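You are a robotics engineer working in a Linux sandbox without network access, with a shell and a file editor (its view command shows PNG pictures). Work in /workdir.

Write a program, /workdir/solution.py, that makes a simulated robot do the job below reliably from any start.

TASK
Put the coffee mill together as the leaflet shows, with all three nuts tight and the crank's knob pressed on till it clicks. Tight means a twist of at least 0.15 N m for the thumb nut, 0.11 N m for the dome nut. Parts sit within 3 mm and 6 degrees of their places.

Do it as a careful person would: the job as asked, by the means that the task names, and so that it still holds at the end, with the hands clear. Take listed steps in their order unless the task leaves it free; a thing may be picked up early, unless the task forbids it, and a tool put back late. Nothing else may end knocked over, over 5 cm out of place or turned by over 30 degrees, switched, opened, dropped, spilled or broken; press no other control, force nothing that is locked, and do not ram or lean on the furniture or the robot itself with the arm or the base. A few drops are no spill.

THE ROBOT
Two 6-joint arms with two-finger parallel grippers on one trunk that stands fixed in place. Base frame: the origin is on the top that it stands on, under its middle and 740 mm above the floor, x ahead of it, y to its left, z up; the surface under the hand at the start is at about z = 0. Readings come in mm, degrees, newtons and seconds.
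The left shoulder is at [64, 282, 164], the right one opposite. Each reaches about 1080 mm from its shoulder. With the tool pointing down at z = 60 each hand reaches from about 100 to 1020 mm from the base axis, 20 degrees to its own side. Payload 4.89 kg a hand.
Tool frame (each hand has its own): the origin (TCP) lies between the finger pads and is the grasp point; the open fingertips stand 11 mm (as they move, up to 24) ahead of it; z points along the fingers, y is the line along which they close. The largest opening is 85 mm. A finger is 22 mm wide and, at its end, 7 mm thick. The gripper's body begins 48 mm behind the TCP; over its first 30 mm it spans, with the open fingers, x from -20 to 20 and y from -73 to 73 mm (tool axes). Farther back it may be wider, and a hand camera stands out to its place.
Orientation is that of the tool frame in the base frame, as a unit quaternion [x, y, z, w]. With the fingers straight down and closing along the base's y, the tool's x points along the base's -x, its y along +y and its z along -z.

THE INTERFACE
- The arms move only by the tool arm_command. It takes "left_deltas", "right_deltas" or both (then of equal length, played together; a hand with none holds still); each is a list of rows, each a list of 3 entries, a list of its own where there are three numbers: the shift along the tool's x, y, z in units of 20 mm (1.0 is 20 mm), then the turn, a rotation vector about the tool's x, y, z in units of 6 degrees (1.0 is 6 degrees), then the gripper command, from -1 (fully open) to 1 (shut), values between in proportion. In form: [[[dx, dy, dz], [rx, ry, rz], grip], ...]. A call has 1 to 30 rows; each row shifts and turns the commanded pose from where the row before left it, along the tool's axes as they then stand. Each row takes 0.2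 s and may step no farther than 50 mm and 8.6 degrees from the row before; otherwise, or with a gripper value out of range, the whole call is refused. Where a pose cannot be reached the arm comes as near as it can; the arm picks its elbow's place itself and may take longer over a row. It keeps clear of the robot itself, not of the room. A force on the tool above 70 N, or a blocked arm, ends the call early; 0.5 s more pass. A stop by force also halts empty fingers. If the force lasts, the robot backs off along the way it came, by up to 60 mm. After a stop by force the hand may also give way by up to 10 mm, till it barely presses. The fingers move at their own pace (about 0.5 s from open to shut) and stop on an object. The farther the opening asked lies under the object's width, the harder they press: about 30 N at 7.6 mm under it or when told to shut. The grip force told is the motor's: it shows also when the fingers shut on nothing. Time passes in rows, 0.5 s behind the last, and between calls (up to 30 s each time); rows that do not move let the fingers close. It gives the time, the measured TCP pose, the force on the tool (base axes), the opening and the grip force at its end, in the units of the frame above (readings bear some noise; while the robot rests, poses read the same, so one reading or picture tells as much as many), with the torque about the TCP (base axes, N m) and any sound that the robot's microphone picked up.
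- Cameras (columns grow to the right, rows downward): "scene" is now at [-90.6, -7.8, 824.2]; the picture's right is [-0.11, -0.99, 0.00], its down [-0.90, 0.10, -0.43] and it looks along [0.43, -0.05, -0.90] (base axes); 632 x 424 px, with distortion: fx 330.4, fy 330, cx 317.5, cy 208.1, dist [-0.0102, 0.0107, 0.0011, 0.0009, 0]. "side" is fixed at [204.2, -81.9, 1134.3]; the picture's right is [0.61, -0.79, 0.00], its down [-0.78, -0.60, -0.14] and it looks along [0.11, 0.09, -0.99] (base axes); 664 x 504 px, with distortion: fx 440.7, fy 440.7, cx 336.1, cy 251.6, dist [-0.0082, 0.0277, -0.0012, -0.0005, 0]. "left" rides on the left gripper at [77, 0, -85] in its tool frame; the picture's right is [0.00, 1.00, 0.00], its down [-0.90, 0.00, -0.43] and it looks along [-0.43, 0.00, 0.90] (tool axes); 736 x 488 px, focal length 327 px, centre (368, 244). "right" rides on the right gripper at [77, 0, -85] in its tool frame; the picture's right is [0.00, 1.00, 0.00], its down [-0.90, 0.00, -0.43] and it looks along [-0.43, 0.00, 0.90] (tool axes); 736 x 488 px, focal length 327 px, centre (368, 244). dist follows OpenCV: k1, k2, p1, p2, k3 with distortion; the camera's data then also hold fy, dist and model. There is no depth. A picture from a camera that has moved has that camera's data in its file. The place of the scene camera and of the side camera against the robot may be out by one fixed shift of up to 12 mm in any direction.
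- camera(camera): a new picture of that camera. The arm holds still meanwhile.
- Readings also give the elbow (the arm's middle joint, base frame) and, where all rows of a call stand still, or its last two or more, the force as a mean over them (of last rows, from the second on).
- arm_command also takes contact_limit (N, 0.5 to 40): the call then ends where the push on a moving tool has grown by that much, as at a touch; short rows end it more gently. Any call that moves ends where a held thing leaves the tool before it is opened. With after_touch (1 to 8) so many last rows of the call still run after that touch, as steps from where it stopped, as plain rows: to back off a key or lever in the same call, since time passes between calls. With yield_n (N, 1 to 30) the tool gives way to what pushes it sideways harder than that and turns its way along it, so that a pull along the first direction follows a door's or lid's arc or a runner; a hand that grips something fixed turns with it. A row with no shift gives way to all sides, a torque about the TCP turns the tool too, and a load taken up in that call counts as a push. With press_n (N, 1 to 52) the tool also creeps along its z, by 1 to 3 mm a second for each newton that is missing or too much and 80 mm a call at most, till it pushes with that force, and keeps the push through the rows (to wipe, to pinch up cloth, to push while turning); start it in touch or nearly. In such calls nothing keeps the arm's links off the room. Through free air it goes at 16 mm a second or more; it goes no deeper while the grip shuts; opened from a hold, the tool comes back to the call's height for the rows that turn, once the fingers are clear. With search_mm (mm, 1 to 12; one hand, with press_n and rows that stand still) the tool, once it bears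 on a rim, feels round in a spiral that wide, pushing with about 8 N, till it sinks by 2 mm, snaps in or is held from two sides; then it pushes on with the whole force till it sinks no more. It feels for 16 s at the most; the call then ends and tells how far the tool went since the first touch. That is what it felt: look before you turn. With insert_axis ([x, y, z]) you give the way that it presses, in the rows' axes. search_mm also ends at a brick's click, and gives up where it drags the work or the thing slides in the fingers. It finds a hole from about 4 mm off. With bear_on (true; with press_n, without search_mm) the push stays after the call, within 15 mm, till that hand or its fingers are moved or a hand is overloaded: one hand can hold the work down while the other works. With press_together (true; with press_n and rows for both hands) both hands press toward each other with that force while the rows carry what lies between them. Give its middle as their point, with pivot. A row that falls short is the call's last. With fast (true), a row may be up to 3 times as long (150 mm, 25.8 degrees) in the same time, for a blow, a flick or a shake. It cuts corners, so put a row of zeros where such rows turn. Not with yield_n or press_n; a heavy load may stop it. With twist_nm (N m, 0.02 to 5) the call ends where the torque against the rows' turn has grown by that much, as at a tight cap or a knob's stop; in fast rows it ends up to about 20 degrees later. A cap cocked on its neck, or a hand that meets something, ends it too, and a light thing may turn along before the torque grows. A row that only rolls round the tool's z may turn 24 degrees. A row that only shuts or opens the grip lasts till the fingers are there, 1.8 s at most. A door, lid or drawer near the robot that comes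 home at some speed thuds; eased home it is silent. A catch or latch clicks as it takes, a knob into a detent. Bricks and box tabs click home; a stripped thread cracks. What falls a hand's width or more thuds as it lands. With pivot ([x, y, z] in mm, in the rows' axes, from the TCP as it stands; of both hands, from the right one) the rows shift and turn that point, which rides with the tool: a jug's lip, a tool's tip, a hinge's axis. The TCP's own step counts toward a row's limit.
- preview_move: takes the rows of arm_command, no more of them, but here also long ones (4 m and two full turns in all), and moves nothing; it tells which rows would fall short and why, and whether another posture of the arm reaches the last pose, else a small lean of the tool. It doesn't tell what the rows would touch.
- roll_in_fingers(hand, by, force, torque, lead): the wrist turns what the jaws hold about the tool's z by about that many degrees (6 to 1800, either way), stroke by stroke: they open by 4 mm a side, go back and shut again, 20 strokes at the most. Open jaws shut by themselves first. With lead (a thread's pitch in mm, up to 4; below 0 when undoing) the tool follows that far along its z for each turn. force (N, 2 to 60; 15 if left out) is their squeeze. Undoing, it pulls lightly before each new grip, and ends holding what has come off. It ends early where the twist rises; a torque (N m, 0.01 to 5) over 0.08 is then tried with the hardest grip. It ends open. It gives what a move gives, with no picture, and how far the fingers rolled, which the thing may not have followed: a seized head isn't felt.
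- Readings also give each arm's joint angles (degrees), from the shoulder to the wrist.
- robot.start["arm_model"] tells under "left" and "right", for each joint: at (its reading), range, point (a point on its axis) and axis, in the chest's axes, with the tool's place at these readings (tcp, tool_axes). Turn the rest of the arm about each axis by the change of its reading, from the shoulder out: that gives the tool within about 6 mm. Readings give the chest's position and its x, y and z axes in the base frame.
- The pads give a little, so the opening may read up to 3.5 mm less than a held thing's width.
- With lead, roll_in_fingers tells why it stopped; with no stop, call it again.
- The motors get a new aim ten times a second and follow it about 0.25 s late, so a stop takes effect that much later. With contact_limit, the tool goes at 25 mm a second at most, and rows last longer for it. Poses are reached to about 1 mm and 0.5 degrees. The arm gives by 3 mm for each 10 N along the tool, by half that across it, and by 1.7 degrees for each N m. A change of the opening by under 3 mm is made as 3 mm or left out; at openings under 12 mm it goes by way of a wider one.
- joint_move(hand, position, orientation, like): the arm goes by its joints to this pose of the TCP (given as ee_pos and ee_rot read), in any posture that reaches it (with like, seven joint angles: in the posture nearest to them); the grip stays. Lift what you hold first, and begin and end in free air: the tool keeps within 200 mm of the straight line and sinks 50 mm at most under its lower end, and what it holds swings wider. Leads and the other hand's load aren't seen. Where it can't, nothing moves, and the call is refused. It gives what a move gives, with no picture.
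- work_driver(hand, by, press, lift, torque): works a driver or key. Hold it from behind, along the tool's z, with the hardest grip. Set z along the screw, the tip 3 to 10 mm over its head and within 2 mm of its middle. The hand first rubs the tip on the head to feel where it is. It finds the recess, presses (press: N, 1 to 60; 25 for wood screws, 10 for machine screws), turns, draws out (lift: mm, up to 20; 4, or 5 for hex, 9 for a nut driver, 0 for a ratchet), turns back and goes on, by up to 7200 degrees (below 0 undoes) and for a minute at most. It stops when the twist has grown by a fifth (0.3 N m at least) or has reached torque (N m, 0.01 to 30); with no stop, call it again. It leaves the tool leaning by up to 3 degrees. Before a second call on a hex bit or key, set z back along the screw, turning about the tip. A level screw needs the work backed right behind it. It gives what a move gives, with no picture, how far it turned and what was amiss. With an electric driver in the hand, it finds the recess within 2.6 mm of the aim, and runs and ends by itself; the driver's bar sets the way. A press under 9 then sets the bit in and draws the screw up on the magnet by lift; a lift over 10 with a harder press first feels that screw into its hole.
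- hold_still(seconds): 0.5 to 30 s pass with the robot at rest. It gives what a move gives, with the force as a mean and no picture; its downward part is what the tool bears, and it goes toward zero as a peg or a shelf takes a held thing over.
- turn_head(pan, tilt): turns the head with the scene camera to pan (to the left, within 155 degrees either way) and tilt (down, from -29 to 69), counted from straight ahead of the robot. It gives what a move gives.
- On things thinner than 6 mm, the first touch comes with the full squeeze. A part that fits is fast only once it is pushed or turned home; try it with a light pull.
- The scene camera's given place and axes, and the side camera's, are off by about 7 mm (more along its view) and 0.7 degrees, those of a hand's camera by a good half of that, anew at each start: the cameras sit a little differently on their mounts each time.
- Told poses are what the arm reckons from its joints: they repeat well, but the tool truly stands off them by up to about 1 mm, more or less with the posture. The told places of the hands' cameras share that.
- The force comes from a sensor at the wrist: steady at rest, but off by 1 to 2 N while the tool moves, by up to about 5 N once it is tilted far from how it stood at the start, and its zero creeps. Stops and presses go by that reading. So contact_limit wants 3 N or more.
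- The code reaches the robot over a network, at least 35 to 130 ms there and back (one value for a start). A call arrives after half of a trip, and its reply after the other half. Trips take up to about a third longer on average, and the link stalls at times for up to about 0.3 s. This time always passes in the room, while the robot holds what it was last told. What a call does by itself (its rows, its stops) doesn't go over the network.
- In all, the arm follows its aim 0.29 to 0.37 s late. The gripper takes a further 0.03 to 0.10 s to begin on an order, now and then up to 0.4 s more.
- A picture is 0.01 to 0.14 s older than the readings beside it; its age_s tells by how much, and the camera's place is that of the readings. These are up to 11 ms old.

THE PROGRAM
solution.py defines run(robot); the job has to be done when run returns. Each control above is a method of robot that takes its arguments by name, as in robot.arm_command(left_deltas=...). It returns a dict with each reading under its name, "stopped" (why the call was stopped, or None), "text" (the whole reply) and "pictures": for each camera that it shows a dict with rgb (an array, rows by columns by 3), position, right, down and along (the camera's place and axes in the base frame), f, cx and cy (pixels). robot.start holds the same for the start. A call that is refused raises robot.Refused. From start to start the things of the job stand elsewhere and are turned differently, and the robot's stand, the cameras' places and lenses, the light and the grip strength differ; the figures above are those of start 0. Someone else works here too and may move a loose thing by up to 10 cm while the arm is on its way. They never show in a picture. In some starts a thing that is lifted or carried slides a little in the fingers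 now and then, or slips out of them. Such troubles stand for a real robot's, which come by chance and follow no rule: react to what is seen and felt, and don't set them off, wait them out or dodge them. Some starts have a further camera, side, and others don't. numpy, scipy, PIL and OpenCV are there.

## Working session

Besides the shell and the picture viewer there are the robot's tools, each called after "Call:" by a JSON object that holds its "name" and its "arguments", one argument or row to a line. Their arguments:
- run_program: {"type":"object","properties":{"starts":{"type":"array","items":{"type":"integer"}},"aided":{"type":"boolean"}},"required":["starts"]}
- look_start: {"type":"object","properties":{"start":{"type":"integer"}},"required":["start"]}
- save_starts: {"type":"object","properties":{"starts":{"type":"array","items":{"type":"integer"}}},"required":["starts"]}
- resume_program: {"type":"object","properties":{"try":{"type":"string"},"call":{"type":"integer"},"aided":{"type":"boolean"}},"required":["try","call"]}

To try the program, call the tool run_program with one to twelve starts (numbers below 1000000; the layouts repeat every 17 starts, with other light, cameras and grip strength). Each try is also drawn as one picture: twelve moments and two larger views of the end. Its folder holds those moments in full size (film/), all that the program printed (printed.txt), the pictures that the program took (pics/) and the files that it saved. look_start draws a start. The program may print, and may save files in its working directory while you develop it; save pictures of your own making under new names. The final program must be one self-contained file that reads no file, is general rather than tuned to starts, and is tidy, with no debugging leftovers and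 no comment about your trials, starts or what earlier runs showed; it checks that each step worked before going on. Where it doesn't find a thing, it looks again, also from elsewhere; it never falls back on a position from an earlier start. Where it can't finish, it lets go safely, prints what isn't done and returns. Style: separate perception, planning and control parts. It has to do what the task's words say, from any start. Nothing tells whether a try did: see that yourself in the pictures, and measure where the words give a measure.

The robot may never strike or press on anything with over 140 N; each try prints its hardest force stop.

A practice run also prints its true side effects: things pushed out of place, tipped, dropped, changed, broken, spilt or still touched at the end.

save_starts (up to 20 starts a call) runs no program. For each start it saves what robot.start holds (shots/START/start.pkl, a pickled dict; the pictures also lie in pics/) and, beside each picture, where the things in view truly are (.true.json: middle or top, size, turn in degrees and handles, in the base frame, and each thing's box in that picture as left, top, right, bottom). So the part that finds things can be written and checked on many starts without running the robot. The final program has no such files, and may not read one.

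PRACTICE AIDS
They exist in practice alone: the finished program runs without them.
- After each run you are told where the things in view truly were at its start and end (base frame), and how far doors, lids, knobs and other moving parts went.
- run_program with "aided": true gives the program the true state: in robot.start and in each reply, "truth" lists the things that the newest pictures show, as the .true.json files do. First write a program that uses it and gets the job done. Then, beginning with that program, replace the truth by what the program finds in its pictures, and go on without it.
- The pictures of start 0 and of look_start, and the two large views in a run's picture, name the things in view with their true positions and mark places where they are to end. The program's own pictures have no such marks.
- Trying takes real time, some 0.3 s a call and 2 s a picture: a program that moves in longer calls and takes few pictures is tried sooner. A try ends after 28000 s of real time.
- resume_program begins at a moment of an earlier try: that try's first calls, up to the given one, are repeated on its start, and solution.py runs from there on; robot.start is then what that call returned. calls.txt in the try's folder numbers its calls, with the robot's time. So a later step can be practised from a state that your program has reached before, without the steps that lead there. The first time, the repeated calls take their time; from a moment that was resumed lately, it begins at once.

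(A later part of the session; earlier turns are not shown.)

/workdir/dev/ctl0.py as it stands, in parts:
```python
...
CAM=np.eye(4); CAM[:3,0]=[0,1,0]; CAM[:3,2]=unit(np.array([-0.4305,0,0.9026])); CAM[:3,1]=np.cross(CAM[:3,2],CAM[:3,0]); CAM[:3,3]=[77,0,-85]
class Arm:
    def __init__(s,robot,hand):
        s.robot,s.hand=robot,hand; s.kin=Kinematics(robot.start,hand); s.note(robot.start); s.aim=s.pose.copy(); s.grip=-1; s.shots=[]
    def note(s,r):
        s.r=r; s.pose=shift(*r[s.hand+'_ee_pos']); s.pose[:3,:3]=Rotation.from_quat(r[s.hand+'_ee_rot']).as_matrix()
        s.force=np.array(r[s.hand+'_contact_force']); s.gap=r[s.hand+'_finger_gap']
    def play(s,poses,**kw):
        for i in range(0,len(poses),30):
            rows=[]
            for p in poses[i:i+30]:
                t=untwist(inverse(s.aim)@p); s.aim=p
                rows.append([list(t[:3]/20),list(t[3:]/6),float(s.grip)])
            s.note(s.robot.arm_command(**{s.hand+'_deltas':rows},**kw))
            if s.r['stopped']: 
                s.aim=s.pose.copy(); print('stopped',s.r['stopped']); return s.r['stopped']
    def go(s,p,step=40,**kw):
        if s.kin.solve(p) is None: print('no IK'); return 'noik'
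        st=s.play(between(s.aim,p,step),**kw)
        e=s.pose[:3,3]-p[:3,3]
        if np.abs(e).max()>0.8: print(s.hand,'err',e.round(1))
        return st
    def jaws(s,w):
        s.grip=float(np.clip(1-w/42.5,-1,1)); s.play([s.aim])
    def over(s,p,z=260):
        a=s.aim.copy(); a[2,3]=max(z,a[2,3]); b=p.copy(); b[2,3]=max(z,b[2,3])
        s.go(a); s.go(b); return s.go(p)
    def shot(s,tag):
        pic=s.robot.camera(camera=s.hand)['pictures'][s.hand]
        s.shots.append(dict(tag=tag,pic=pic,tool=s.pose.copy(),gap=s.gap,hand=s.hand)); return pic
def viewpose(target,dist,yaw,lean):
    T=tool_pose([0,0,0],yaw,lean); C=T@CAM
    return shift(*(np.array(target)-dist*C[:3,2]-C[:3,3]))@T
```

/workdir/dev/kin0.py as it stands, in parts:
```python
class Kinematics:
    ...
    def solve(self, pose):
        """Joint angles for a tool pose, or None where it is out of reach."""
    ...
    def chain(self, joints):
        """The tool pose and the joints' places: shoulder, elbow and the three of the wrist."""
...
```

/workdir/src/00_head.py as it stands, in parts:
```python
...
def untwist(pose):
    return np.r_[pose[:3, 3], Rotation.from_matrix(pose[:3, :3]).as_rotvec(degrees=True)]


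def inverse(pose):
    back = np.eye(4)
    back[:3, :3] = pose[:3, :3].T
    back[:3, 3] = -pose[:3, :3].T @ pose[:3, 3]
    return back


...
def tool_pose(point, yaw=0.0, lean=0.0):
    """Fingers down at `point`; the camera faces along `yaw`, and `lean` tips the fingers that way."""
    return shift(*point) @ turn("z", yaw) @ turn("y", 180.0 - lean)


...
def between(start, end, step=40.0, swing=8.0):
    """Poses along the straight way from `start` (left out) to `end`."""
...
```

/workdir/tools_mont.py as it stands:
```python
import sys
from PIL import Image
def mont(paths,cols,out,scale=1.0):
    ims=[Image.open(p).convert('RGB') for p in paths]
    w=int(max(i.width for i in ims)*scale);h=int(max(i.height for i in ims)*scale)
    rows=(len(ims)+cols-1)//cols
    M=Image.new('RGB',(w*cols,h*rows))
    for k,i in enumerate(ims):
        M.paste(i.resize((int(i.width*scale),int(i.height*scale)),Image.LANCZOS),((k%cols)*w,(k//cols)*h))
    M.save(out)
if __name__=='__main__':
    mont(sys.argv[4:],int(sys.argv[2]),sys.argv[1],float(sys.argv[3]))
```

View /workdir/runs/006_start7/film.png

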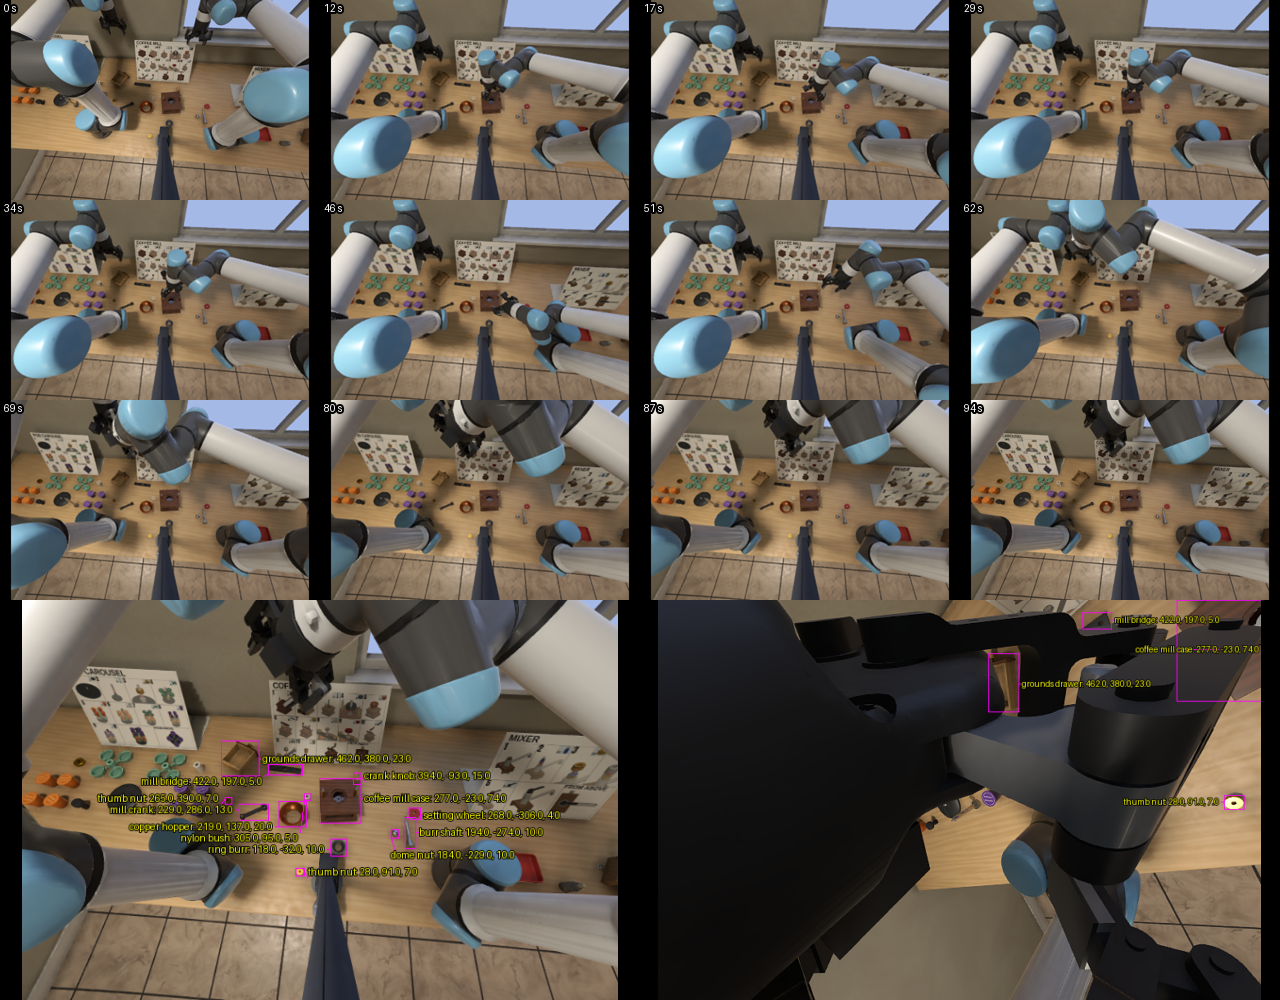

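```bash
cd /workdir; ls -la --time-style=full-iso runs/006*/pics/*.png runs/006*/film/* runs/006*/*.* | awk '{print $7,$9}' | cut -c1-8,19- | sort | tr '\n' ' '; sed -n 1,30p runs/006*/calls.txt | tr '\n' ';'
```

```text
00:00:00 runs/006_start7/calls.txt 00:00:00 runs/006_start7/film.png 00:00:00 runs/006_start7/film/00_0s.png 00:00:00 runs/006_start7/film/01_12s.png 00:00:00 runs/006_start7/film/02_17s.png 00:00:00 runs/006_start7/film/03_29s.png 00:00:00 runs/006_start7/film/04_34s.png 00:00:00 runs/006_start7/film/05_46s.png 00:00:00 runs/006_start7/film/06_51s.png 00:00:00 runs/006_start7/film/07_62s.png 00:00:00 runs/006_start7/film/08_69s.png 00:00:00 runs/006_start7/film/09_80s.png 00:00:00 runs/006_start7/film/10_87s.png 00:00:00 runs/006_start7/film/11_94s.png 00:00:00 runs/006_start7/pics/000_left.png 00:00:00 runs/006_start7/pics/000_right.png 00:00:00 runs/006_start7/pics/000_scene.png 00:00:00 runs/006_start7/pics/000_side.png 00:00:00 runs/006_start7/pics/007_right.png 00:00:00 runs/006_start7/pics/011_right.png 00:00:00 runs/006_start7/pics/017_right.png 00:00:00 runs/006_start7/pics/022_right.png 00:00:00 runs/006_start7/pics/027_right.png 00:00:00 runs/006_start7/pics/031_right.png 00:00:00 runs/006_start7/pics/036_right.png 00:00:00 runs/006_start7/pics/041_right.png 00:00:00 runs/006_start7/pics/046_right.png 00:00:00 runs/006_start7/pics/049_right.png 00:00:00 runs/006_start7/pics/065_left.png 00:00:00 runs/006_start7/pics/069_left.png 00:00:00 runs/006_start7/pics/074_left.png 00:00:00 runs/006_start7/pics/079_left.png 00:00:00 runs/006_start7/pics/088_right.png 00:00:00 runs/006_start7/pics/090_right.png 00:00:00 runs/006_start7/pics/092_right.png 00:00:00 runs/006_start7/pics/096_right.png 00:00:00 runs/006_start7/pics/098_right.png 00:00:00 runs/006_start7/pics/100_right.png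 00:00:00 runs/006_start7/pics/103_right.png 09:58:40 runs/006_start7/solution.py 10:02:42 runs/006_start7/printed.txt 10:02:44 runs/006_start7/shots.pkl 1 1.7 s arm_command;2 3.6 s arm_command;3 4.5 s arm_command;4 6.8 s arm_command;5 7.6 s arm_command;6 7.7 s camera;7 8.6 s arm_command;8 10.9 s arm_command;9 11.7 s arm_command;10 11.8 s camera;11 12.7 s arm_command;12 16.4 s arm_command;13 17.2 s arm_command;14 17.3 s camera;15 18.1 s arm_command;16 23.4 s arm_command;17 24.3 s arm_command;18 24.4 s camera;19 25.2 s arm_command;20 28.7 s arm_command;21 29.6 s arm_command;22 29.7 s camera;23 30.6 s arm_command;24 31.4 s arm_command;25 32.3 s arm_command;26 32.4 s camera;27 33.2 s arm_command;28 34.1 s arm_command;29 35.2 s arm_command;30 35.3 s camera;
```

```bash
cd /workdir; python3 - <<'E'
s=open('dev/ctl0.py').read()
s=s.replace("""            s.note(s.robot.arm_command(**{s.hand+'_deltas':rows},**kw))
""","""            t0=time.time(); ts=s.r['time_s']
            s.note(s.robot.arm_command(**{s.hand+'_deltas':rows},**kw))
            TIMES.append(('move',time.time()-t0,len(rows),s.r['time_s']))
            e=untwist(inverse(s.aim)@s.pose)
            if not s.r['stopped'] and (np.linalg.norm(e[:3])>3 or np.linalg.norm(e[3:])>2):
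                print('SHORT',e.round(1),s.r['text'][:300]); s.aim=s.pose.copy(); return 'short'
""")
s=s.replace("""        s.go(a); s.go(b); return s.go(p)
""","""        qa,qb=s.kin.solve(a),s.kin.solve(b)
        if qa is None or qb is None or s.kin.solve(p) is None: print('no IK'); return 'noik'
        path=between(s.aim,a) if a[2,3]-s.aim[2,3]>1 else []
        cur=a
        fine=[]
        for t in np.linspace(0,1,200)[1:]:
            T=s.kin.chain(qa+(qb-qa)*t)[0]; T[2,3]=a[2,3]+(b[2,3]-a[2,3])*t; fine.append(T)
        for T,N in zip(fine,fine[1:]+[None]):
            e=untwist(inverse(cur)@N) if N is not None else None
            if e is None or np.linalg.norm(e[:3])>48 or np.linalg.norm(e[3:])>8.3: path.append(T); cur=T
        if b[2,3]-p[2,3]>1: path+=between(b,p)
        return s.play(path+[p])
""")
s=s.replace("""        pic=s.robot.camera(camera=s.hand)['pictures'][s.hand]
""","""        t0=time.time(); pic=s.robot.camera(camera=s.hand)['pictures'][s.hand]; TIMES.append(('pic',time.time()-t0,0,0))
""")
s=s.replace("class Arm:","TIMES=[]\nclass Arm:")
open('dev/ctl0.py','w').write(s)
E
cat > dev/exp1.py <<'E'
def run(robot):
    L,R=Arm(robot,'left'),Arm(robot,'right')
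    L.over(tool_pose([400,330,300])); R.over(tool_pose([400,-300,300]))
    c=[259,-37,86]
    for d,y,l in ((190,-100,0),(190,-60,-10),(190,0,-25),(190,60,-10),(190,130,0),(200,90,30),(200,40,25)):
        if R.over(viewpose(c,d,y,l),200)is None: R.shot('case')
    R.over(viewpose([200,-45,35],190,45,30),200); R.shot('front')
    R.over(viewpose([259,-37,70],150,0,-25),220); R.shot('hole')
    R.over(tool_pose([600,-450,330]))
    s=[194,-274,10]
    for d,y,l in ((130,-90,-20),(130,-60,-10),(130,-170,10)):
        if L.over(viewpose(s,d,y,l),250) is None: L.shot('shaft')
    L.over(tool_pose([420,190,300],0),300)
    R.over(viewpose([420,190,370],280,90,45),300)
    for w in (85,30,0):
        L.jaws(w); R.shot('grip')
    L.go(tool_pose([420,190,300],90)); 
    for w in (0,30,85):
        L.jaws(w); R.shot('grip')
    pickle.dump(L.shots+R.shots,open('shots.pkl','wb'))
    print([(k,round(t,1),n,ts) for k,t,n,ts in TIMES])
E
cat src/00_head.py dev/kin0.py dev/ctl0.py dev/exp1.py > solution.py
```

```text
(no output)
```

Call:
{"name": "run_program", "arguments": {
  "starts": [7]
}}

```text
start 7: the program ran to its end; ended at 56 s after 39 calls; force stops 0; side effects: none; picture: runs/007_start7/film.png
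truly, at the start (base frame, mm): coffee mill case middle [259.0, -37.0, 74.0], turned -81.0 degrees; grounds drawer middle [462.0, 380.0, 23.0], turned 65.0 degrees; burr shaft middle [194.0, -274.0, 10.0], turned 94.0 degrees; ring burr middle [118.0, -32.0, 10.0], turned -25.0 degrees; copper hopper middle [219.0, 137.0, 20.0], turned -171.0 degrees; mill bridge middle [422.0, 197.0, 5.0], turned -95.0 degrees; nylon bush middle [305.0, 95.0, 5.0], turned 106.0 degrees; setting wheel middle [268.0, -306.0, 4.0], turned -108.0 degrees; mill crank middle [229.0, 286.0, 13.0], turned 120.0 degrees; thumb nut middle [265.0, 390.0, 7.0], turned -38.0 degrees; thumb nut middle [28.0, 91.0, 7.0], turned 107.0 degrees; dome nut middle [184.0, -229.0, 10.0], turned -141.0 degrees; crank knob middle [394.0, -93.0, 15.0], turned 5.0 degrees; mill leaflet middle [562.0, 34.0, 133.0], turned -90.0 degrees; spacer sleeve middle [395.0, 535.0, 22.0], turned 90.0 degrees
truly, at the end (base frame, mm): coffee mill case middle [259.0, -37.0, 74.0], turned -81.0 degrees; grounds drawer middle [462.0, 380.0, 23.0], turned 65.0 degrees; burr shaft middle [194.0, -274.0, 10.0], turned 94.0 degrees; ring burr middle [118.0, -32.0, 10.0], turned -25.0 degrees; copper hopper middle [219.0, 137.0, 20.0], turned -171.0 degrees; mill bridge middle [422.0, 197.0, 5.0], turned -95.0 degrees; nylon bush middle [305.0, 95.0, 5.0], turned 106.0 degrees; setting wheel middle [268.0, -306.0, 4.0], turned -108.0 degrees; mill crank middle [229.0, 286.0, 13.0], turned 120.0 degrees; thumb nut middle [265.0, 390.0, 7.0], turned -38.0 degrees; thumb nut middle [28.0, 91.0, 7.0], turned 107.0 degrees; dome nut middle [184.0, -229.0, 10.0], turned -141.0 degrees; crank knob middle [394.0, -93.0, 15.0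], turned 5.0 degrees; mill leaflet middle [562.0, 34.0, 133.0], turned -90.0 degrees; espresso coffee pod middle [295.0, 483.0, 22.0], turned -64.0 degrees; spacer sleeve middle [395.0, 535.0, 22.0], turned 90.0 degrees
.0, 0.8]
left_moment: [0.0, 0.01, 0.05]
left_finger_gap: 85.2
left_grasp_force: 0.1
left_joint angles: [62.5, 41.7, 0.0, 43.5, 68.3, 95.7, -16.4]
left_elbow: [184.1, 165.9, 481.0]
l
SHORT [  38.7   90.6 -212.9   -5.1    7.7   19.2] time_s: 39.7
left_ee_pos: [285.0, -250.5, 254.6]
left_ee_rot: [0.634, 0.758, 0.102, -0.117]
left_contact_force: [0.0, -0.1, 0.9]
left_moment: [0.02, 0.0, 0.02]
left_finger_gap: 85.2
left_grasp_force: 0.0
left_joint angles: [62.5, 41.6, 0.0, 43.6, 68.3, 95.6, -16.5]
left_elbow: [183.9, 166.0, 482.0]

SHORT [  69.7   -7.3 -224.6    6.1   21.9  -89.7] time_s: 40.6
left_ee_pos: [283.9, -250.7, 254.6]
left_ee_rot: [0.64, 0.752, 0.1, -0.118]
left_contact_force: [0.4, -0.5, 0.0]
left_moment: [0.09, 0.06, 0.05]
left_finger_gap: 85.2
left_grasp_force: 0.1
left_joint angles: [62.5, 41.7, 0.0, 43.6, 68.2, 95.4, -17.5]
left_elbow: [183.9, 166.0, 482.0]
le
SHORT [ 136.  -440.7   45.5  -12.5   14.8   80.1] time_s: 41.5
left_ee_pos: [284.0, -250.7, 254.5]
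left_ee_rot: [0.64, 0.752, 0.1, -0.118]
left_contact_force: [0.5, -0.5, 0.0]
left_moment: [0.09, 0.07, 0.04]
left_finger_gap: 85.2
left_grasp_force: 0.0
left_joint angles: [62.5, 41.7, 0.0, 43.6, 68.2, 95.4, -17.5]
left_elbow: [183.9, 166.0, 482.0]
le
SHORT [ 146.6 -128.   -79.8   13.5   14.8   32. ] time_s: 43.8
left_ee_pos: [283.9, -250.6, 254.5]
left_ee_rot: [0.64, 0.752, 0.1, -0.118]
left_contact_force: [0.3, -0.5, 0.2]
left_moment: [0.07, 0.03, 0.04]
left_finger_gap: 85.2
left_grasp_force: 0.1
left_joint angles: [62.5, 41.7, 0.0, 43.6, 68.2, 95.4, -17.5]
left_elbow: [183.9, 166.0, 482.0]
ri
left err [ 0.6 -0.6 -0.8]
[('move', 4.0, 6, 1.9), ('move', 3.9, 6, 3.9), ('move', 7.6, 15, 7.6), ('pic', 1.9, 0, 0), ('move', 5.2, 9, 10.1), ('pic', 1.1, 0, 0), ('move', 6.2, 11, 13.1), ('pic', 1.6, 0, 0), ('move', 6.3, 11, 16.1), ('pic', 1.2, 0, 0), ('move', 6.8, 12, 19.2), ('pic', 1.8, 0, 0), ('move', 5.8, 10, 22.0), ('pic', 1.6, 0, 0), ('move', 5.9, 10, 24.8), ('pic', 1.8, 0, 0), ('move', 4.6, 7, 26.9), ('pic', 1.2, 0, 0), ('move', 8.4, 16, 30.9), ('pic', 1.5, 0, 0), ('move', 8.9, 17, 35.1), ('move', 8.0, 24, 38.8), ('move', 2.6, 10, 39.7), ('move', 2.4, 19, 40.6), ('move', 2.0, 14, 41.5), ('move', 4.9, 14, 43.8), ('move', 2.5, 1, 44.7), ('pic', 1.0, 0, 0), ('move', 2.3, 1, 46.0), ('pic', 1.0, 0, 0), ('move', 2.3, 1, 47.2), ('pic', 1.0, 0, 0), ('move', 9.1, 22, 52.3), ('move', 2.4, 1, 53.2), ('pic', 1.0, 0, 0), ('move', 1.7, 1, 54.3), ('pic', 0.9, 0, 0), ('move', 1.8, 1, 55.6), ('pic', 1.0, 0, 0)]
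```

```bash
cd /workdir; ls -la --time-style=full-iso runs/007*/*.* | awk '{print $7,$9}'
```

```text
00:00:00.000000000 runs/007_start7/calls.txt
00:00:00.000000000 runs/007_start7/film.png
10:06:51.487578760 runs/007_start7/printed.txt
10:06:51.487578760 runs/007_start7/shots.pkl
10:04:34.299688628 runs/007_start7/solution.py
```

```bash
cd /workdir; python3 - <<'E'
import pickle,cv2
S=pickle.load(open('runs/007_start7/shots.pkl','rb'))
print([s['tag'] for s in S])
for i,s in enumerate(S): cv2.imwrite(f'v/s{i}.png',s['pic']['rgb'][::-1,::-1,::-1])
E
python3 tools_mont.py v/a.png 3 0.85 v/s{0,2,4,5,6,7,8,9,14}.png
```

```text
['case', 'case', 'case', 'case', 'case', 'case', 'case', 'front', 'hole', 'grip', 'grip', 'grip', 'grip', 'grip', 'grip']
```

View /workdir/v/a.png

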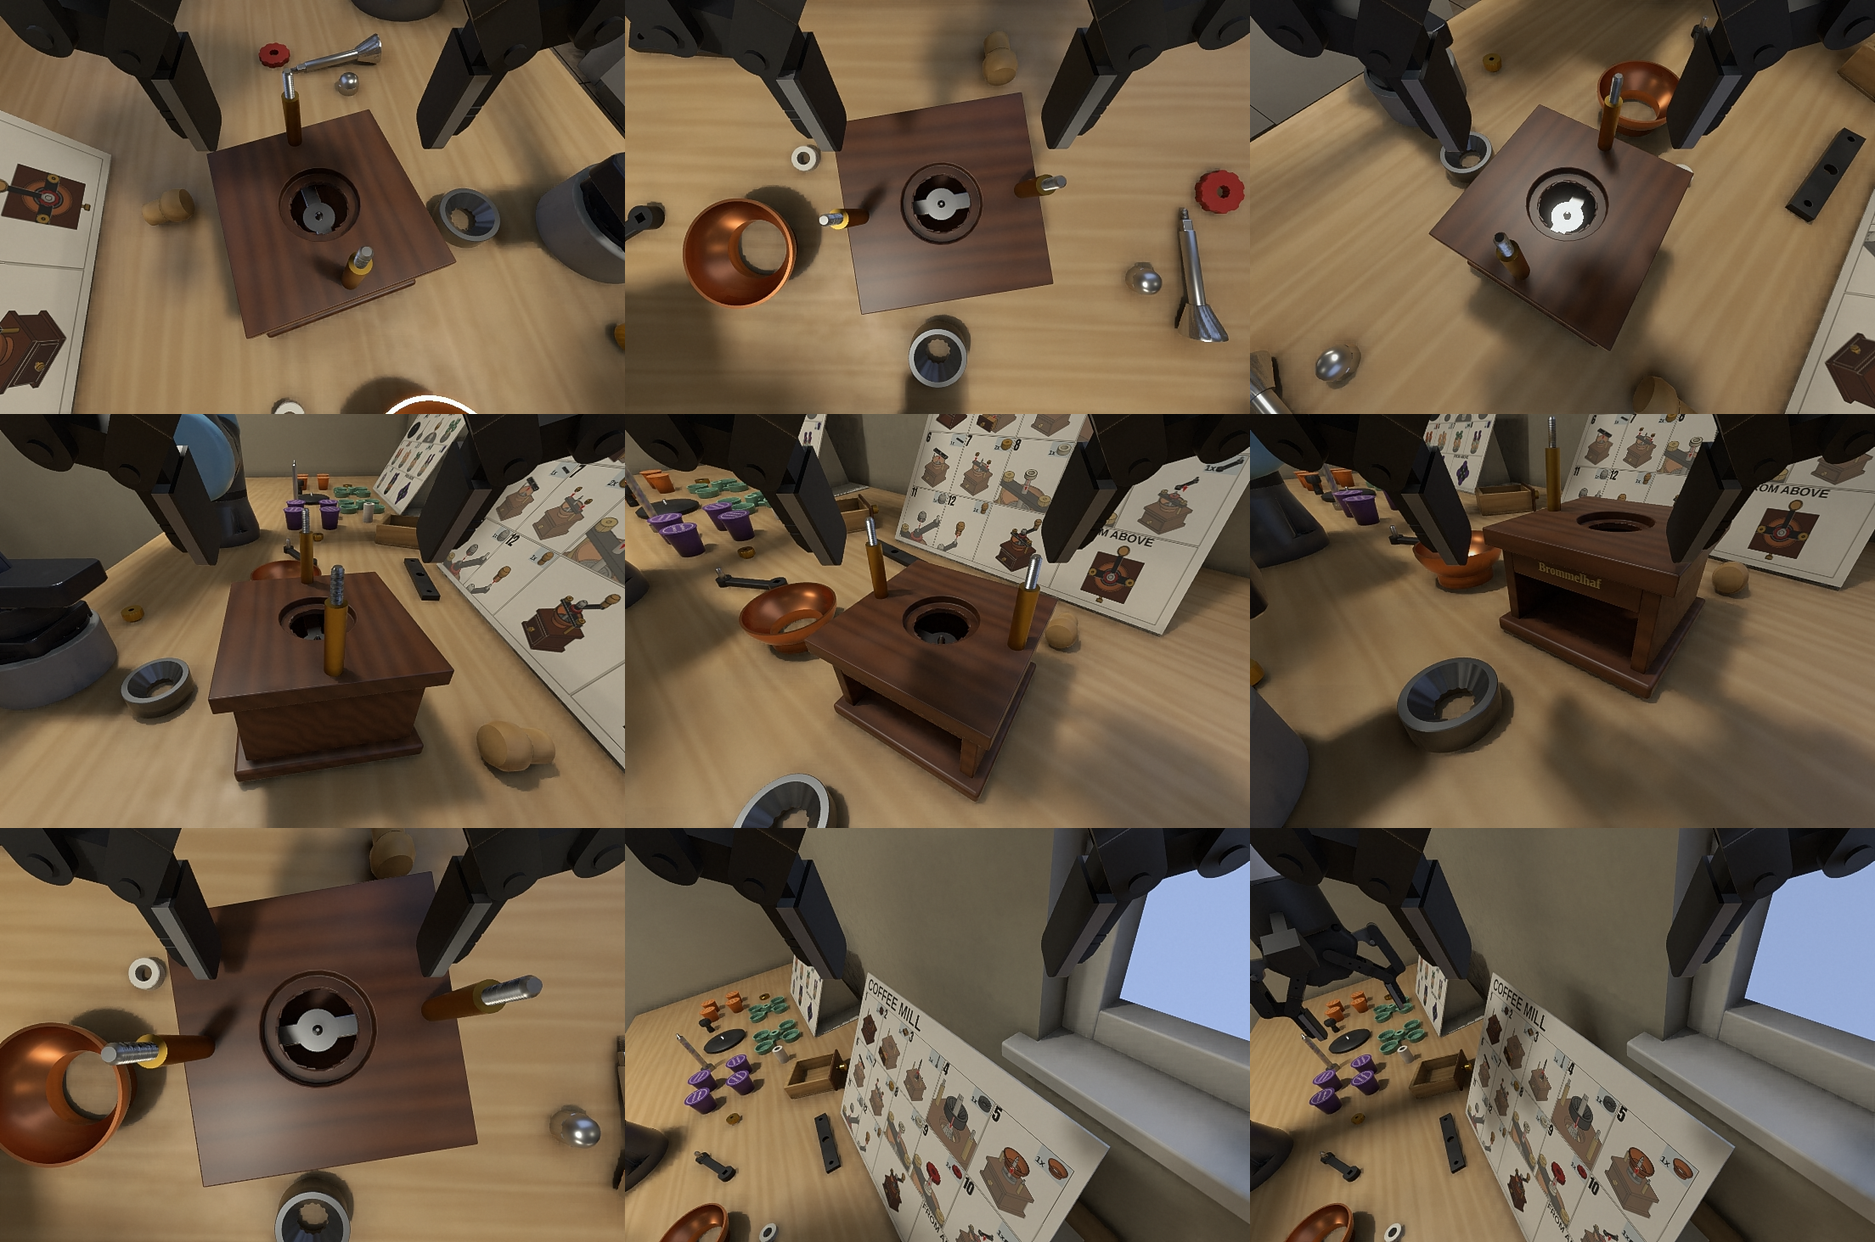

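```bash
cd /workdir; cat > dev/exp2.py <<'E'
def both(robot,L,R,pl,pr):
    a,b=between(L.aim,pl,48,8.3),between(R.aim,pr,48,8.3)
    n=max(len(a),len(b)); a+=[pl]*(n-len(a)); b+=[pr]*(n-len(b))
    kw={}
    for arm,path in ((L,a),(R,b)):
        rows=[]
        for p in path:
            t=untwist(inverse(arm.aim)@p); arm.aim=p; rows.append([list(t[:3]/20),list(t[3:]/6),-1.0])
        kw[arm.hand+'_deltas']=rows
    r=robot.arm_command(**kw); L.note(r); R.note(r)
    for arm in (L,R):
        e=untwist(inverse(arm.aim)@arm.pose)
        if np.linalg.norm(e[:3])>2: print('SHORT',arm.hand,e.round(1),r['text'][-400:]); arm.aim=arm.pose.copy()
def run(robot):
    t0=time.time(); print('T0',time.strftime('%H:%M:%S'))
    L,R=Arm(robot,'left'),Arm(robot,'right')
    for (l,r) in ((([470,330,330],0,-8),([470,-330,330],0,-8)),
                  (([330,300,330],0,-25),([330,-300,330],0,-25)),
                  (([300,30,330],-20,-22),([400,-400,330],-20,-15)),
                  (([420,330,330],20,-15),([450,-30,330],20,-10))):
        both(robot,L,R,tool_pose(*l),tool_pose(*r)); L.shot('survey'); R.shot('survey')
    pickle.dump(L.shots+R.shots,open('shots.pkl','wb'))
    print('T1',time.strftime('%H:%M:%S'))
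E
cat src/00_head.py dev/kin0.py dev/ctl0.py dev/exp2.py > solution.py
```

```text
(no output)
```

Call:
{"name": "run_program", "arguments": {
  "starts": [0,1,2,3,4,6,8,9]
}}

```text
start 0: the program ran to its end; ended at 8 s after 12 calls; force stops 0; side effects: none; picture: runs/008_start0/film.png
truly, at the start (base frame, mm): coffee mill case middle [254.0, 8.0, 74.0], turned -93.0 degrees; grounds drawer middle [187.0, 174.0, 23.0], turned 173.0 degrees; burr shaft middle [227.0, -297.0, 58.0], turned -33.0 degrees; ring burr middle [193.0, -399.0, 10.0], turned -124.0 degrees; copper hopper middle [200.0, -177.0, 20.0], turned -120.0 degrees; mill bridge middle [290.0, 375.0, 5.0], turned -177.0 degrees; nylon bush middle [190.0, 358.0, 5.0], turned 119.0 degrees; setting wheel middle [355.0, -335.0, 4.0], turned -175.0 degrees; mill crank middle [131.0, 1.0, 13.0], turned 87.0 degrees; thumb nut middle [365.0, 263.0, 7.0], turned -144.0 degrees; thumb nut middle [314.0, 159.0, 7.0], turned -19.0 degrees; dome nut middle [369.0, -246.0, 10.0], turned 171.0 degrees; crank knob middle [324.0, -187.0, 15.0], turned 84.0 degrees; mill leaflet middle [561.0, 9.0, 133.0], turned -93.0 degrees; spacer sleeve middle [395.0, 535.0, 22.0], turned 90.0 degrees; espresso coffee pod middle [295.0, 483.0, 22.0], turned -64.0 degrees
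truly, at the end (base frame, mm): coffee mill case middle [254.0, 8.0, 74.0], turned -93.0 degrees; grounds drawer middle [187.0, 174.0, 23.0], turned 173.0 degrees; burr shaft middle [227.0, -297.0, 58.0], turned -33.0 degrees; ring burr middle [193.0, -399.0, 10.0], turned -124.0 degrees; copper hopper middle [200.0, -177.0, 20.0], turned -120.0 degrees; mill bridge middle [290.0, 375.0, 5.0], turned -177.0 degrees; nylon bush middle [190.0, 358.0, 5.0], turned 119.0 degrees; setting wheel middle [355.0, -335.0, 4.0], turned -175.0 degrees; mill crank middle [131.0, 1.0, 13.0], turned 87.0 degrees; thumb nut middle [365.0, 263.0, 7.0], turned -144.0 degrees; thumb nut middle [314.0, 159.0, 7.0], turned -19.0 degrees; dome nut middle [369.0, -246.0, 10.0], turned 171.0 degrees; crank knob middle [324.0, -187.0, 15.0], turned 84.0 degrees; mill leaflet middle [561.0, 9.0, 133.0], turned -93.0 degrees; espresso coffee pod middle [295.0, 483.0, 22.0], turned -64.0 degrees; spacer sleeve middle [395.0, 535.0, 22.0], turned 90.0 degrees
T0 10:08:52
T1 10:09:17

start 1: the program ran to its end; ended at 8 s after 12 calls; force stops 0; side effects: none; picture: runs/008_start1/film.png
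truly, at the start (base frame, mm): coffee mill case middle [333.0, -72.0, 74.0], turned -97.0 degrees; grounds drawer middle [374.0, 89.0, 23.0], turned 87.0 degrees; burr shaft middle [329.0, -273.0, 58.0], turned 61.0 degrees; ring burr middle [150.0, 50.0, 10.0], turned 44.0 degrees; copper hopper middle [524.0, -351.0, 20.0], turned -133.0 degrees; mill bridge middle [252.0, 116.0, 5.0], turned -85.0 degrees; nylon bush middle [451.0, -12.0, 5.0], turned 54.0 degrees; setting wheel middle [208.0, -305.0, 4.0], turned -131.0 degrees; mill crank middle [125.0, 178.0, 13.0], turned -52.0 degrees; thumb nut middle [439.0, 193.0, 7.0], turned 86.0 degrees; thumb nut middle [304.0, 254.0, 7.0], turned -147.0 degrees; dome nut middle [219.0, -198.0, 10.0], turned -88.0 degrees; crank knob middle [322.0, -354.0, 15.0], turned -60.0 degrees; mill leaflet middle [623.0, -26.0, 133.0], turned -88.0 degrees
truly, at the end (base frame, mm): coffee mill case middle [333.0, -72.0, 74.0], turned -97.0 degrees; grounds drawer middle [374.0, 89.0, 23.0], turned 87.0 degrees; burr shaft middle [329.0, -273.0, 58.0], turned 61.0 degrees; ring burr middle [150.0, 50.0, 10.0], turned 44.0 degrees; copper hopper middle [524.0, -351.0, 20.0], turned -133.0 degrees; mill bridge middle [252.0, 116.0, 5.0], turned -85.0 degrees; nylon bush middle [451.0, -12.0, 5.0], turned 54.0 degrees; setting wheel middle [208.0, -305.0, 4.0], turned -131.0 degrees; mill crank middle [125.0, 178.0, 13.0], turned -52.0 degrees; thumb nut middle [439.0, 193.0, 7.0], turned 86.0 degrees; thumb nut middle [304.0, 254.0, 7.0], turned -147.0 degrees; dome nut middle [219.0, -198.0, 10.0], turned -88.0 degrees; crank knob middle [322.0, -354.0, 15.0], turned -60.0 degrees; mill leaflet middle [623.0, -26.0,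 133.0], turned -88.0 degrees; espresso coffee pod middle [345.0, 433.0, 22.0], turned -64.0 degrees; spacer sleeve middle [445.0, 485.0, 22.0], turned 90.0 degrees
T0 10:09:19
T1 10:09:41

start 2: the program ran to its end; ended at 10 s after 12 calls; force stops 0; side effects: none; picture: runs/008_start2/film.png
truly, at the start (base frame, mm): coffee mill case middle [412.0, -80.0, 74.0], turned -1.0 degrees; grounds drawer middle [198.0, 64.0, 23.0], turned -91.0 degrees; burr shaft middle [309.0, -155.0, 58.0], turned -165.0 degrees; ring burr middle [574.0, -364.0, 10.0], turned -31.0 degrees; copper hopper middle [435.0, -337.0, 20.0], turned 90.0 degrees; mill bridge middle [348.0, 159.0, 5.0], turned 76.0 degrees; nylon bush middle [92.0, 264.0, 5.0], turned -50.0 degrees; setting wheel middle [228.0, -307.0, 4.0], turned 133.0 degrees; mill crank middle [455.0, 246.0, 13.0], turned 106.0 degrees; thumb nut middle [207.0, -40.0, 7.0], turned -8.0 degrees; thumb nut middle [305.0, 352.0, 7.0], turned 164.0 degrees; dome nut middle [147.0, -190.0, 10.0], turned 40.0 degrees; crank knob middle [351.0, -244.0, 15.0], turned 84.0 degrees; mill leaflet middle [618.0, -22.0, 133.0], turned -87.0 degrees; tap leaflet middle [434.0, -770.0, 133.0], turned -90.0 degrees
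truly, at the end (base frame, mm): coffee mill case middle [412.0, -80.0, 74.0], turned -1.0 degrees; grounds drawer middle [198.0, 64.0, 23.0], turned -91.0 degrees; burr shaft middle [309.0, -155.0, 58.0], turned -165.0 degrees; ring burr middle [574.0, -364.0, 10.0], turned -31.0 degrees; copper hopper middle [435.0, -337.0, 20.0], turned 90.0 degrees; mill bridge middle [348.0, 159.0, 5.0], turned 76.0 degrees; nylon bush middle [92.0, 264.0, 5.0], turned -50.0 degrees; setting wheel middle [228.0, -307.0, 4.0], turned 133.0 degrees; mill crank middle [455.0, 246.0, 13.0], turned 106.0 degrees; thumb nut middle [207.0, -40.0, 7.0], turned -8.0 degrees; thumb nut middle [305.0, 352.0, 7.0], turned 164.0 degrees; dome nut middle [147.0, -190.0, 10.0], turned 40.0 degrees; crank knob middle [351.0, -244.0, 15.0], turned 84.0 degrees; mill leaflet middle [618.0, -22.0, 133.0], turned -87.0 degrees; espresso coffee pod middle [345.0, 433.0, 22.0], turned -64.0 degrees; spacer sleeve middle [445.0, 485.0, 22.0], turned 90.0 degrees
T0 10:08:52
T1 10:09:20

start 3: the program ran to its end; ended at 8 s after 12 calls; force stops 0; side effects: none; picture: runs/008_start3/film.png
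truly, at the start (base frame, mm): coffee mill case middle [346.0, 45.0, 74.0], turned -99.0 degrees; grounds drawer middle [192.0, 4.0, 23.0], turned 178.0 degrees; burr shaft middle [87.0, -37.0, 58.0], turned -69.0 degrees; ring burr middle [418.0, 175.0, 10.0], turned -77.0 degrees; copper hopper middle [435.0, -94.0, 20.0], turned -91.0 degrees; mill bridge middle [426.0, 444.0, 5.0], turned 3.0 degrees; nylon bush middle [202.0, 153.0, 5.0], turned -90.0 degrees; setting wheel middle [335.0, -199.0, 4.0], turned 146.0 degrees; mill crank middle [168.0, 252.0, 13.0], turned 173.0 degrees; thumb nut middle [377.0, 382.0, 7.0], turned 9.0 degrees; thumb nut middle [300.0, 209.0, 7.0], turned 30.0 degrees; dome nut middle [457.0, -181.0, 10.0], turned -179.0 degrees; crank knob middle [186.0, -221.0, 15.0], turned 17.0 degrees; spacer sleeve middle [445.0, 585.0, 22.0], turned 90.0 degrees; mill leaflet middle [623.0, 61.0, 133.0], turned -88.0 degrees; carousel leaflet middle [636.0, 840.0, 133.0], turned -90.0 degrees
truly, at the end (base frame, mm): coffee mill case middle [346.0, 45.0, 74.0], turned -99.0 degrees; grounds drawer middle [192.0, 4.0, 23.0], turned 178.0 degrees; burr shaft middle [87.0, -37.0, 58.0], turned -69.0 degrees; ring burr middle [418.0, 175.0, 10.0], turned -77.0 degrees; copper hopper middle [435.0, -94.0, 20.0], turned -91.0 degrees; mill bridge middle [426.0, 444.0, 5.0], turned 3.0 degrees; nylon bush middle [202.0, 153.0, 5.0], turned -90.0 degrees; setting wheel middle [335.0, -199.0, 4.0], turned 146.0 degrees; mill crank middle [168.0, 252.0, 13.0], turned 173.0 degrees; thumb nut middle [377.0, 382.0, 7.0], turned 9.0 degrees; thumb nut middle [300.0, 209.0, 7.0], turned 30.0 degrees; dome nut middle [457.0, -181.0, 10.0], turned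 -179.0 degrees; crank knob middle [186.0, -221.0, 15.0], turned 17.0 degrees; mill leaflet middle [623.0, 61.0, 133.0], turned -88.0 degrees; espresso coffee pod middle [345.0, 533.0, 22.0], turned -64.0 degrees; spacer sleeve middle [445.0, 585.0, 22.0], turned 90.0 degrees
T0 10:09:20
T1 10:09:42

start 4: the program ran to its end; ended at 9 s after 12 calls; force stops 0; side effects: none; picture: runs/008_start4/film.png
truly, at the start (base frame, mm): coffee mill case middle [238.0, -101.0, 74.0], turned 112.0 degrees; grounds drawer middle [219.0, 95.0, 23.0], turned 47.0 degrees; burr shaft middle [179.0, -291.0, 58.0], turned 180.0 degrees; ring burr middle [492.0, -488.0, 10.0], turned 178.0 degrees; copper hopper middle [420.0, -223.0, 20.0], turned -83.0 degrees; mill bridge middle [480.0, -42.0, 5.0], turned 82.0 degrees; nylon bush middle [429.0, 200.0, 5.0], turned 142.0 degrees; setting wheel middle [388.0, -415.0, 4.0], turned 124.0 degrees; mill crank middle [409.0, 257.0, 13.0], turned 8.0 degrees; thumb nut middle [206.0, 284.0, 7.0], turned 17.0 degrees; thumb nut middle [485.0, 119.0, 7.0], turned 73.0 degrees; dome nut middle [394.0, -23.0, 10.0], turned 7.0 degrees; crank knob middle [346.0, -494.0, 15.0], turned 37.0 degrees; mill leaflet middle [627.0, -124.0, 133.0], turned -90.0 degrees
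truly, at the end (base frame, mm): coffee mill case middle [238.0, -101.0, 74.0], turned 112.0 degrees; grounds drawer middle [219.0, 95.0, 23.0], turned 47.0 degrees; burr shaft middle [179.0, -291.0, 58.0], turned 180.0 degrees; ring burr middle [492.0, -488.0, 10.0], turned 178.0 degrees; copper hopper middle [420.0, -223.0, 20.0], turned -83.0 degrees; mill bridge middle [480.0, -42.0, 5.0], turned 82.0 degrees; nylon bush middle [429.0, 200.0, 5.0], turned 142.0 degrees; setting wheel middle [388.0, -415.0, 4.0], turned 124.0 degrees; mill crank middle [409.0, 257.0, 13.0], turned 8.0 degrees; thumb nut middle [206.0, 284.0, 7.0], turned 17.0 degrees; thumb nut middle [485.0, 119.0, 7.0], turned 73.0 degrees; dome nut middle [394.0, -23.0, 10.0], turned 7.0 degrees; crank knob middle [346.0, -494.0, 15.0], turned 37.0 degrees; mill leaflet middle [627.0, -124.0, 133.0], turned -90.0 degrees; espresso coffee pod middle [345.0, 383.0, 22.0], turned -64.0 degrees; spacer sleeve middle [445.0, 435.0, 22.0], turned 90.0 degrees
T0 10:09:21
T1 10:09:46

start 6: the program ran to its end; ended at 8 s after 12 calls; force stops 0; side effects: none; picture: runs/008_start6/film.png
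truly, at the start (base frame, mm): coffee mill case middle [405.0, 19.0, 74.0], turned -75.0 degrees; grounds drawer middle [169.0, 89.0, 23.0], turned -85.0 degrees; burr shaft middle [465.0, -112.0, 58.0], turned -128.0 degrees; ring burr middle [538.0, -253.0, 10.0], turned -91.0 degrees; copper hopper middle [100.0, -198.0, 20.0], turned -132.0 degrees; mill bridge middle [485.0, 332.0, 5.0], turned -31.0 degrees; nylon bush middle [226.0, 264.0, 5.0], turned -117.0 degrees; setting wheel middle [163.0, -13.0, 4.0], turned -104.0 degrees; mill crank middle [429.0, 181.0, 13.0], turned -96.0 degrees; thumb nut middle [328.0, 148.0, 7.0], turned -72.0 degrees; thumb nut middle [211.0, 402.0, 7.0], turned 88.0 degrees; dome nut middle [278.0, -127.0, 10.0], turned 102.0 degrees; crank knob middle [442.0, -326.0, 15.0], turned -3.0 degrees; mill leaflet middle [616.0, 48.0, 133.0], turned -89.0 degrees; spacer sleeve middle [445.0, 535.0, 22.0], turned 90.0 degrees; espresso coffee pod middle [345.0, 483.0, 22.0], turned -64.0 degrees
truly, at the end (base frame, mm): coffee mill case middle [405.0, 19.0, 74.0], turned -75.0 degrees; grounds drawer middle [169.0, 89.0, 23.0], turned -85.0 degrees; burr shaft middle [465.0, -112.0, 58.0], turned -128.0 degrees; ring burr middle [538.0, -253.0, 10.0], turned -91.0 degrees; copper hopper middle [100.0, -198.0, 20.0], turned -132.0 degrees; mill bridge middle [485.0, 332.0, 5.0], turned -31.0 degrees; nylon bush middle [226.0, 264.0, 5.0], turned -117.0 degrees; setting wheel middle [163.0, -13.0, 4.0], turned -104.0 degrees; mill crank middle [429.0, 181.0, 13.0], turned -96.0 degrees; thumb nut middle [328.0, 148.0, 7.0], turned -72.0 degrees; thumb nut middle [211.0, 402.0, 7.0], turned 88.0 degrees; dome nut middle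 [278.0, -127.0, 10.0], turned 102.0 degrees; crank knob middle [442.0, -326.0, 15.0], turned -3.0 degrees; mill leaflet middle [616.0, 48.0, 133.0], turned -89.0 degrees; espresso coffee pod middle [345.0, 483.0, 22.0], turned -64.0 degrees; spacer sleeve middle [445.0, 535.0, 22.0], turned 90.0 degrees
T0 10:09:20
T1 10:09:41

start 8: the program ran to its end; ended at 10 s after 12 calls; force stops 0; side effects: none; picture: runs/008_start8/film.png
truly, at the start (base frame, mm): coffee mill case middle [321.0, -197.0, 74.0], turned -38.0 degrees; grounds drawer middle [279.0, 180.0, 23.0], turned 172.0 degrees; burr shaft middle [188.0, -138.0, 58.0], turned -114.0 degrees; ring burr middle [118.0, -282.0, 10.0], turned 62.0 degrees; copper hopper middle [214.0, -440.0, 20.0], turned 61.0 degrees; mill bridge middle [317.0, 288.0, 5.0], turned -5.0 degrees; nylon bush middle [167.0, 108.0, 5.0], turned 12.0 degrees; setting wheel middle [94.0, -121.0, 4.0], turned -67.0 degrees; mill crank middle [91.0, 205.0, 13.0], turned 122.0 degrees; thumb nut middle [375.0, 203.0, 7.0], turned -4.0 degrees; thumb nut middle [315.0, -11.0, 7.0], turned -12.0 degrees; dome nut middle [298.0, 62.0, 10.0], turned 133.0 degrees; crank knob middle [439.0, -410.0, 15.0], turned 136.0 degrees; mill leaflet middle [553.0, -58.0, 133.0], turned -96.0 degrees; tap leaflet middle [384.0, -770.0, 133.0], turned -90.0 degrees
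truly, at the end (base frame, mm): coffee mill case middle [321.0, -197.0, 74.0], turned -38.0 degrees; grounds drawer middle [279.0, 180.0, 23.0], turned 172.0 degrees; burr shaft middle [188.0, -138.0, 58.0], turned -114.0 degrees; ring burr middle [118.0, -282.0, 10.0], turned 62.0 degrees; copper hopper middle [214.0, -440.0, 20.0], turned 61.0 degrees; mill bridge middle [317.0, 288.0, 5.0], turned -5.0 degrees; nylon bush middle [167.0, 108.0, 5.0], turned 12.0 degrees; setting wheel middle [94.0, -121.0, 4.0], turned -67.0 degrees; mill crank middle [91.0, 205.0, 13.0], turned 122.0 degrees; thumb nut middle [375.0, 203.0, 7.0], turned -4.0 degrees; thumb nut middle [315.0, -11.0, 7.0], turned -12.0 degrees; dome nut middle [298.0, 62.0, 10.0], turned 133.0 degrees; crank knob middle [439.0, -410.0, 15.0], turned 136.0 degrees; mill leaflet middle [553.0, -58.0, 133.0], turned -96.0 degrees; spacer sleeve middle [395.0, 485.0, 22.0], turned 90.0 degrees; espresso coffee pod middle [295.0, 433.0, 22.0], turned -64.0 degrees
T0 10:08:56
T1 10:09:24

start 9: the program ran to its end; ended at 9 s after 12 calls; force stops 0; side effects: none; picture: runs/008_start9/film.png
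truly, at the start (base frame, mm): coffee mill case middle [326.0, -39.0, 74.0], turned 90.0 degrees; grounds drawer middle [322.0, 106.0, 23.0], turned -85.0 degrees; burr shaft middle [205.0, 22.0, 58.0], turned 46.0 degrees; ring burr middle [288.0, -220.0, 10.0], turned 172.0 degrees; copper hopper middle [415.0, -206.0, 20.0], turned 145.0 degrees; mill bridge middle [498.0, 339.0, 5.0], turned -4.0 degrees; nylon bush middle [188.0, 108.0, 5.0], turned 59.0 degrees; setting wheel middle [186.0, -327.0, 4.0], turned -143.0 degrees; mill crank middle [448.0, 1.0, 13.0], turned 117.0 degrees; thumb nut middle [400.0, 269.0, 7.0], turned -143.0 degrees; thumb nut middle [390.0, 207.0, 7.0], turned -119.0 degrees; dome nut middle [145.0, -258.0, 10.0], turned -165.0 degrees; crank knob middle [383.0, -411.0, 15.0], turned -89.0 degrees; mill leaflet middle [611.0, 2.0, 133.0], turned -93.0 degrees
truly, at the end (base frame, mm): coffee mill case middle [326.0, -39.0, 74.0], turned 90.0 degrees; grounds drawer middle [322.0, 106.0, 23.0], turned -85.0 degrees; burr shaft middle [205.0, 22.0, 58.0], turned 46.0 degrees; ring burr middle [288.0, -220.0, 10.0], turned 172.0 degrees; copper hopper middle [415.0, -206.0, 20.0], turned 145.0 degrees; mill bridge middle [498.0, 339.0, 5.0], turned -4.0 degrees; nylon bush middle [188.0, 108.0, 5.0], turned 59.0 degrees; setting wheel middle [186.0, -327.0, 4.0], turned -143.0 degrees; mill crank middle [448.0, 1.0, 13.0], turned 117.0 degrees; thumb nut middle [400.0, 269.0, 7.0], turned -143.0 degrees; thumb nut middle [390.0, 207.0, 7.0], turned -119.0 degrees; dome nut middle [145.0, -258.0, 10.0], turned -165.0 degrees; crank knob middle [383.0, -411.0, 15.0], turned -89.0 degrees; mill leaflet middle [611.0, 2.0, 133.0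], turned -93.0 degrees; espresso coffee pod middle [345.0, 433.0, 22.0], turned -64.0 degrees; spacer sleeve middle [445.0, 485.0, 22.0], turned 90.0 degrees
T0 10:08:54
T1 10:09:20
```

```bash
cd /workdir; for d in runs/008* runs/009* runs/01*; do echo $d $(cat $d/printed.txt | cut -c1-200); done
```

```text
runs/008_start0 T0 10:08:52 T1 10:09:17
runs/008_start1 T0 10:09:19 T1 10:09:41
runs/008_start2 T0 10:08:52 T1 10:09:20
runs/008_start3 T0 10:09:20 T1 10:09:42
runs/008_start4 T0 10:09:21 T1 10:09:46
runs/008_start6 T0 10:09:20 T1 10:09:41
runs/008_start8 T0 10:08:56 T1 10:09:24
runs/008_start9 T0 10:08:54 T1 10:09:20
runs/009*
runs/01*cat: 'runs/009*/printed.txt': No such file or directory
cat: 'runs/01*/printed.txt': No such file or directory
```

```bash
cd /workdir
python3 - <<'E'
import pickle,cv2
for k,st in enumerate((0,8)):
    S=pickle.load(open(f'runs/008_start{st}/shots.pkl','rb'))
    for i,s in enumerate(S): cv2.imwrite(f'v/s{k}{i}.png',s['pic']['rgb'][::-1,::-1,::-1])
E
python3 tools_mont.py v/a.png 2 1.0 v/s0{1,5,2,7}.png v/s1{1,5}.png
```

```text
(no output)
```

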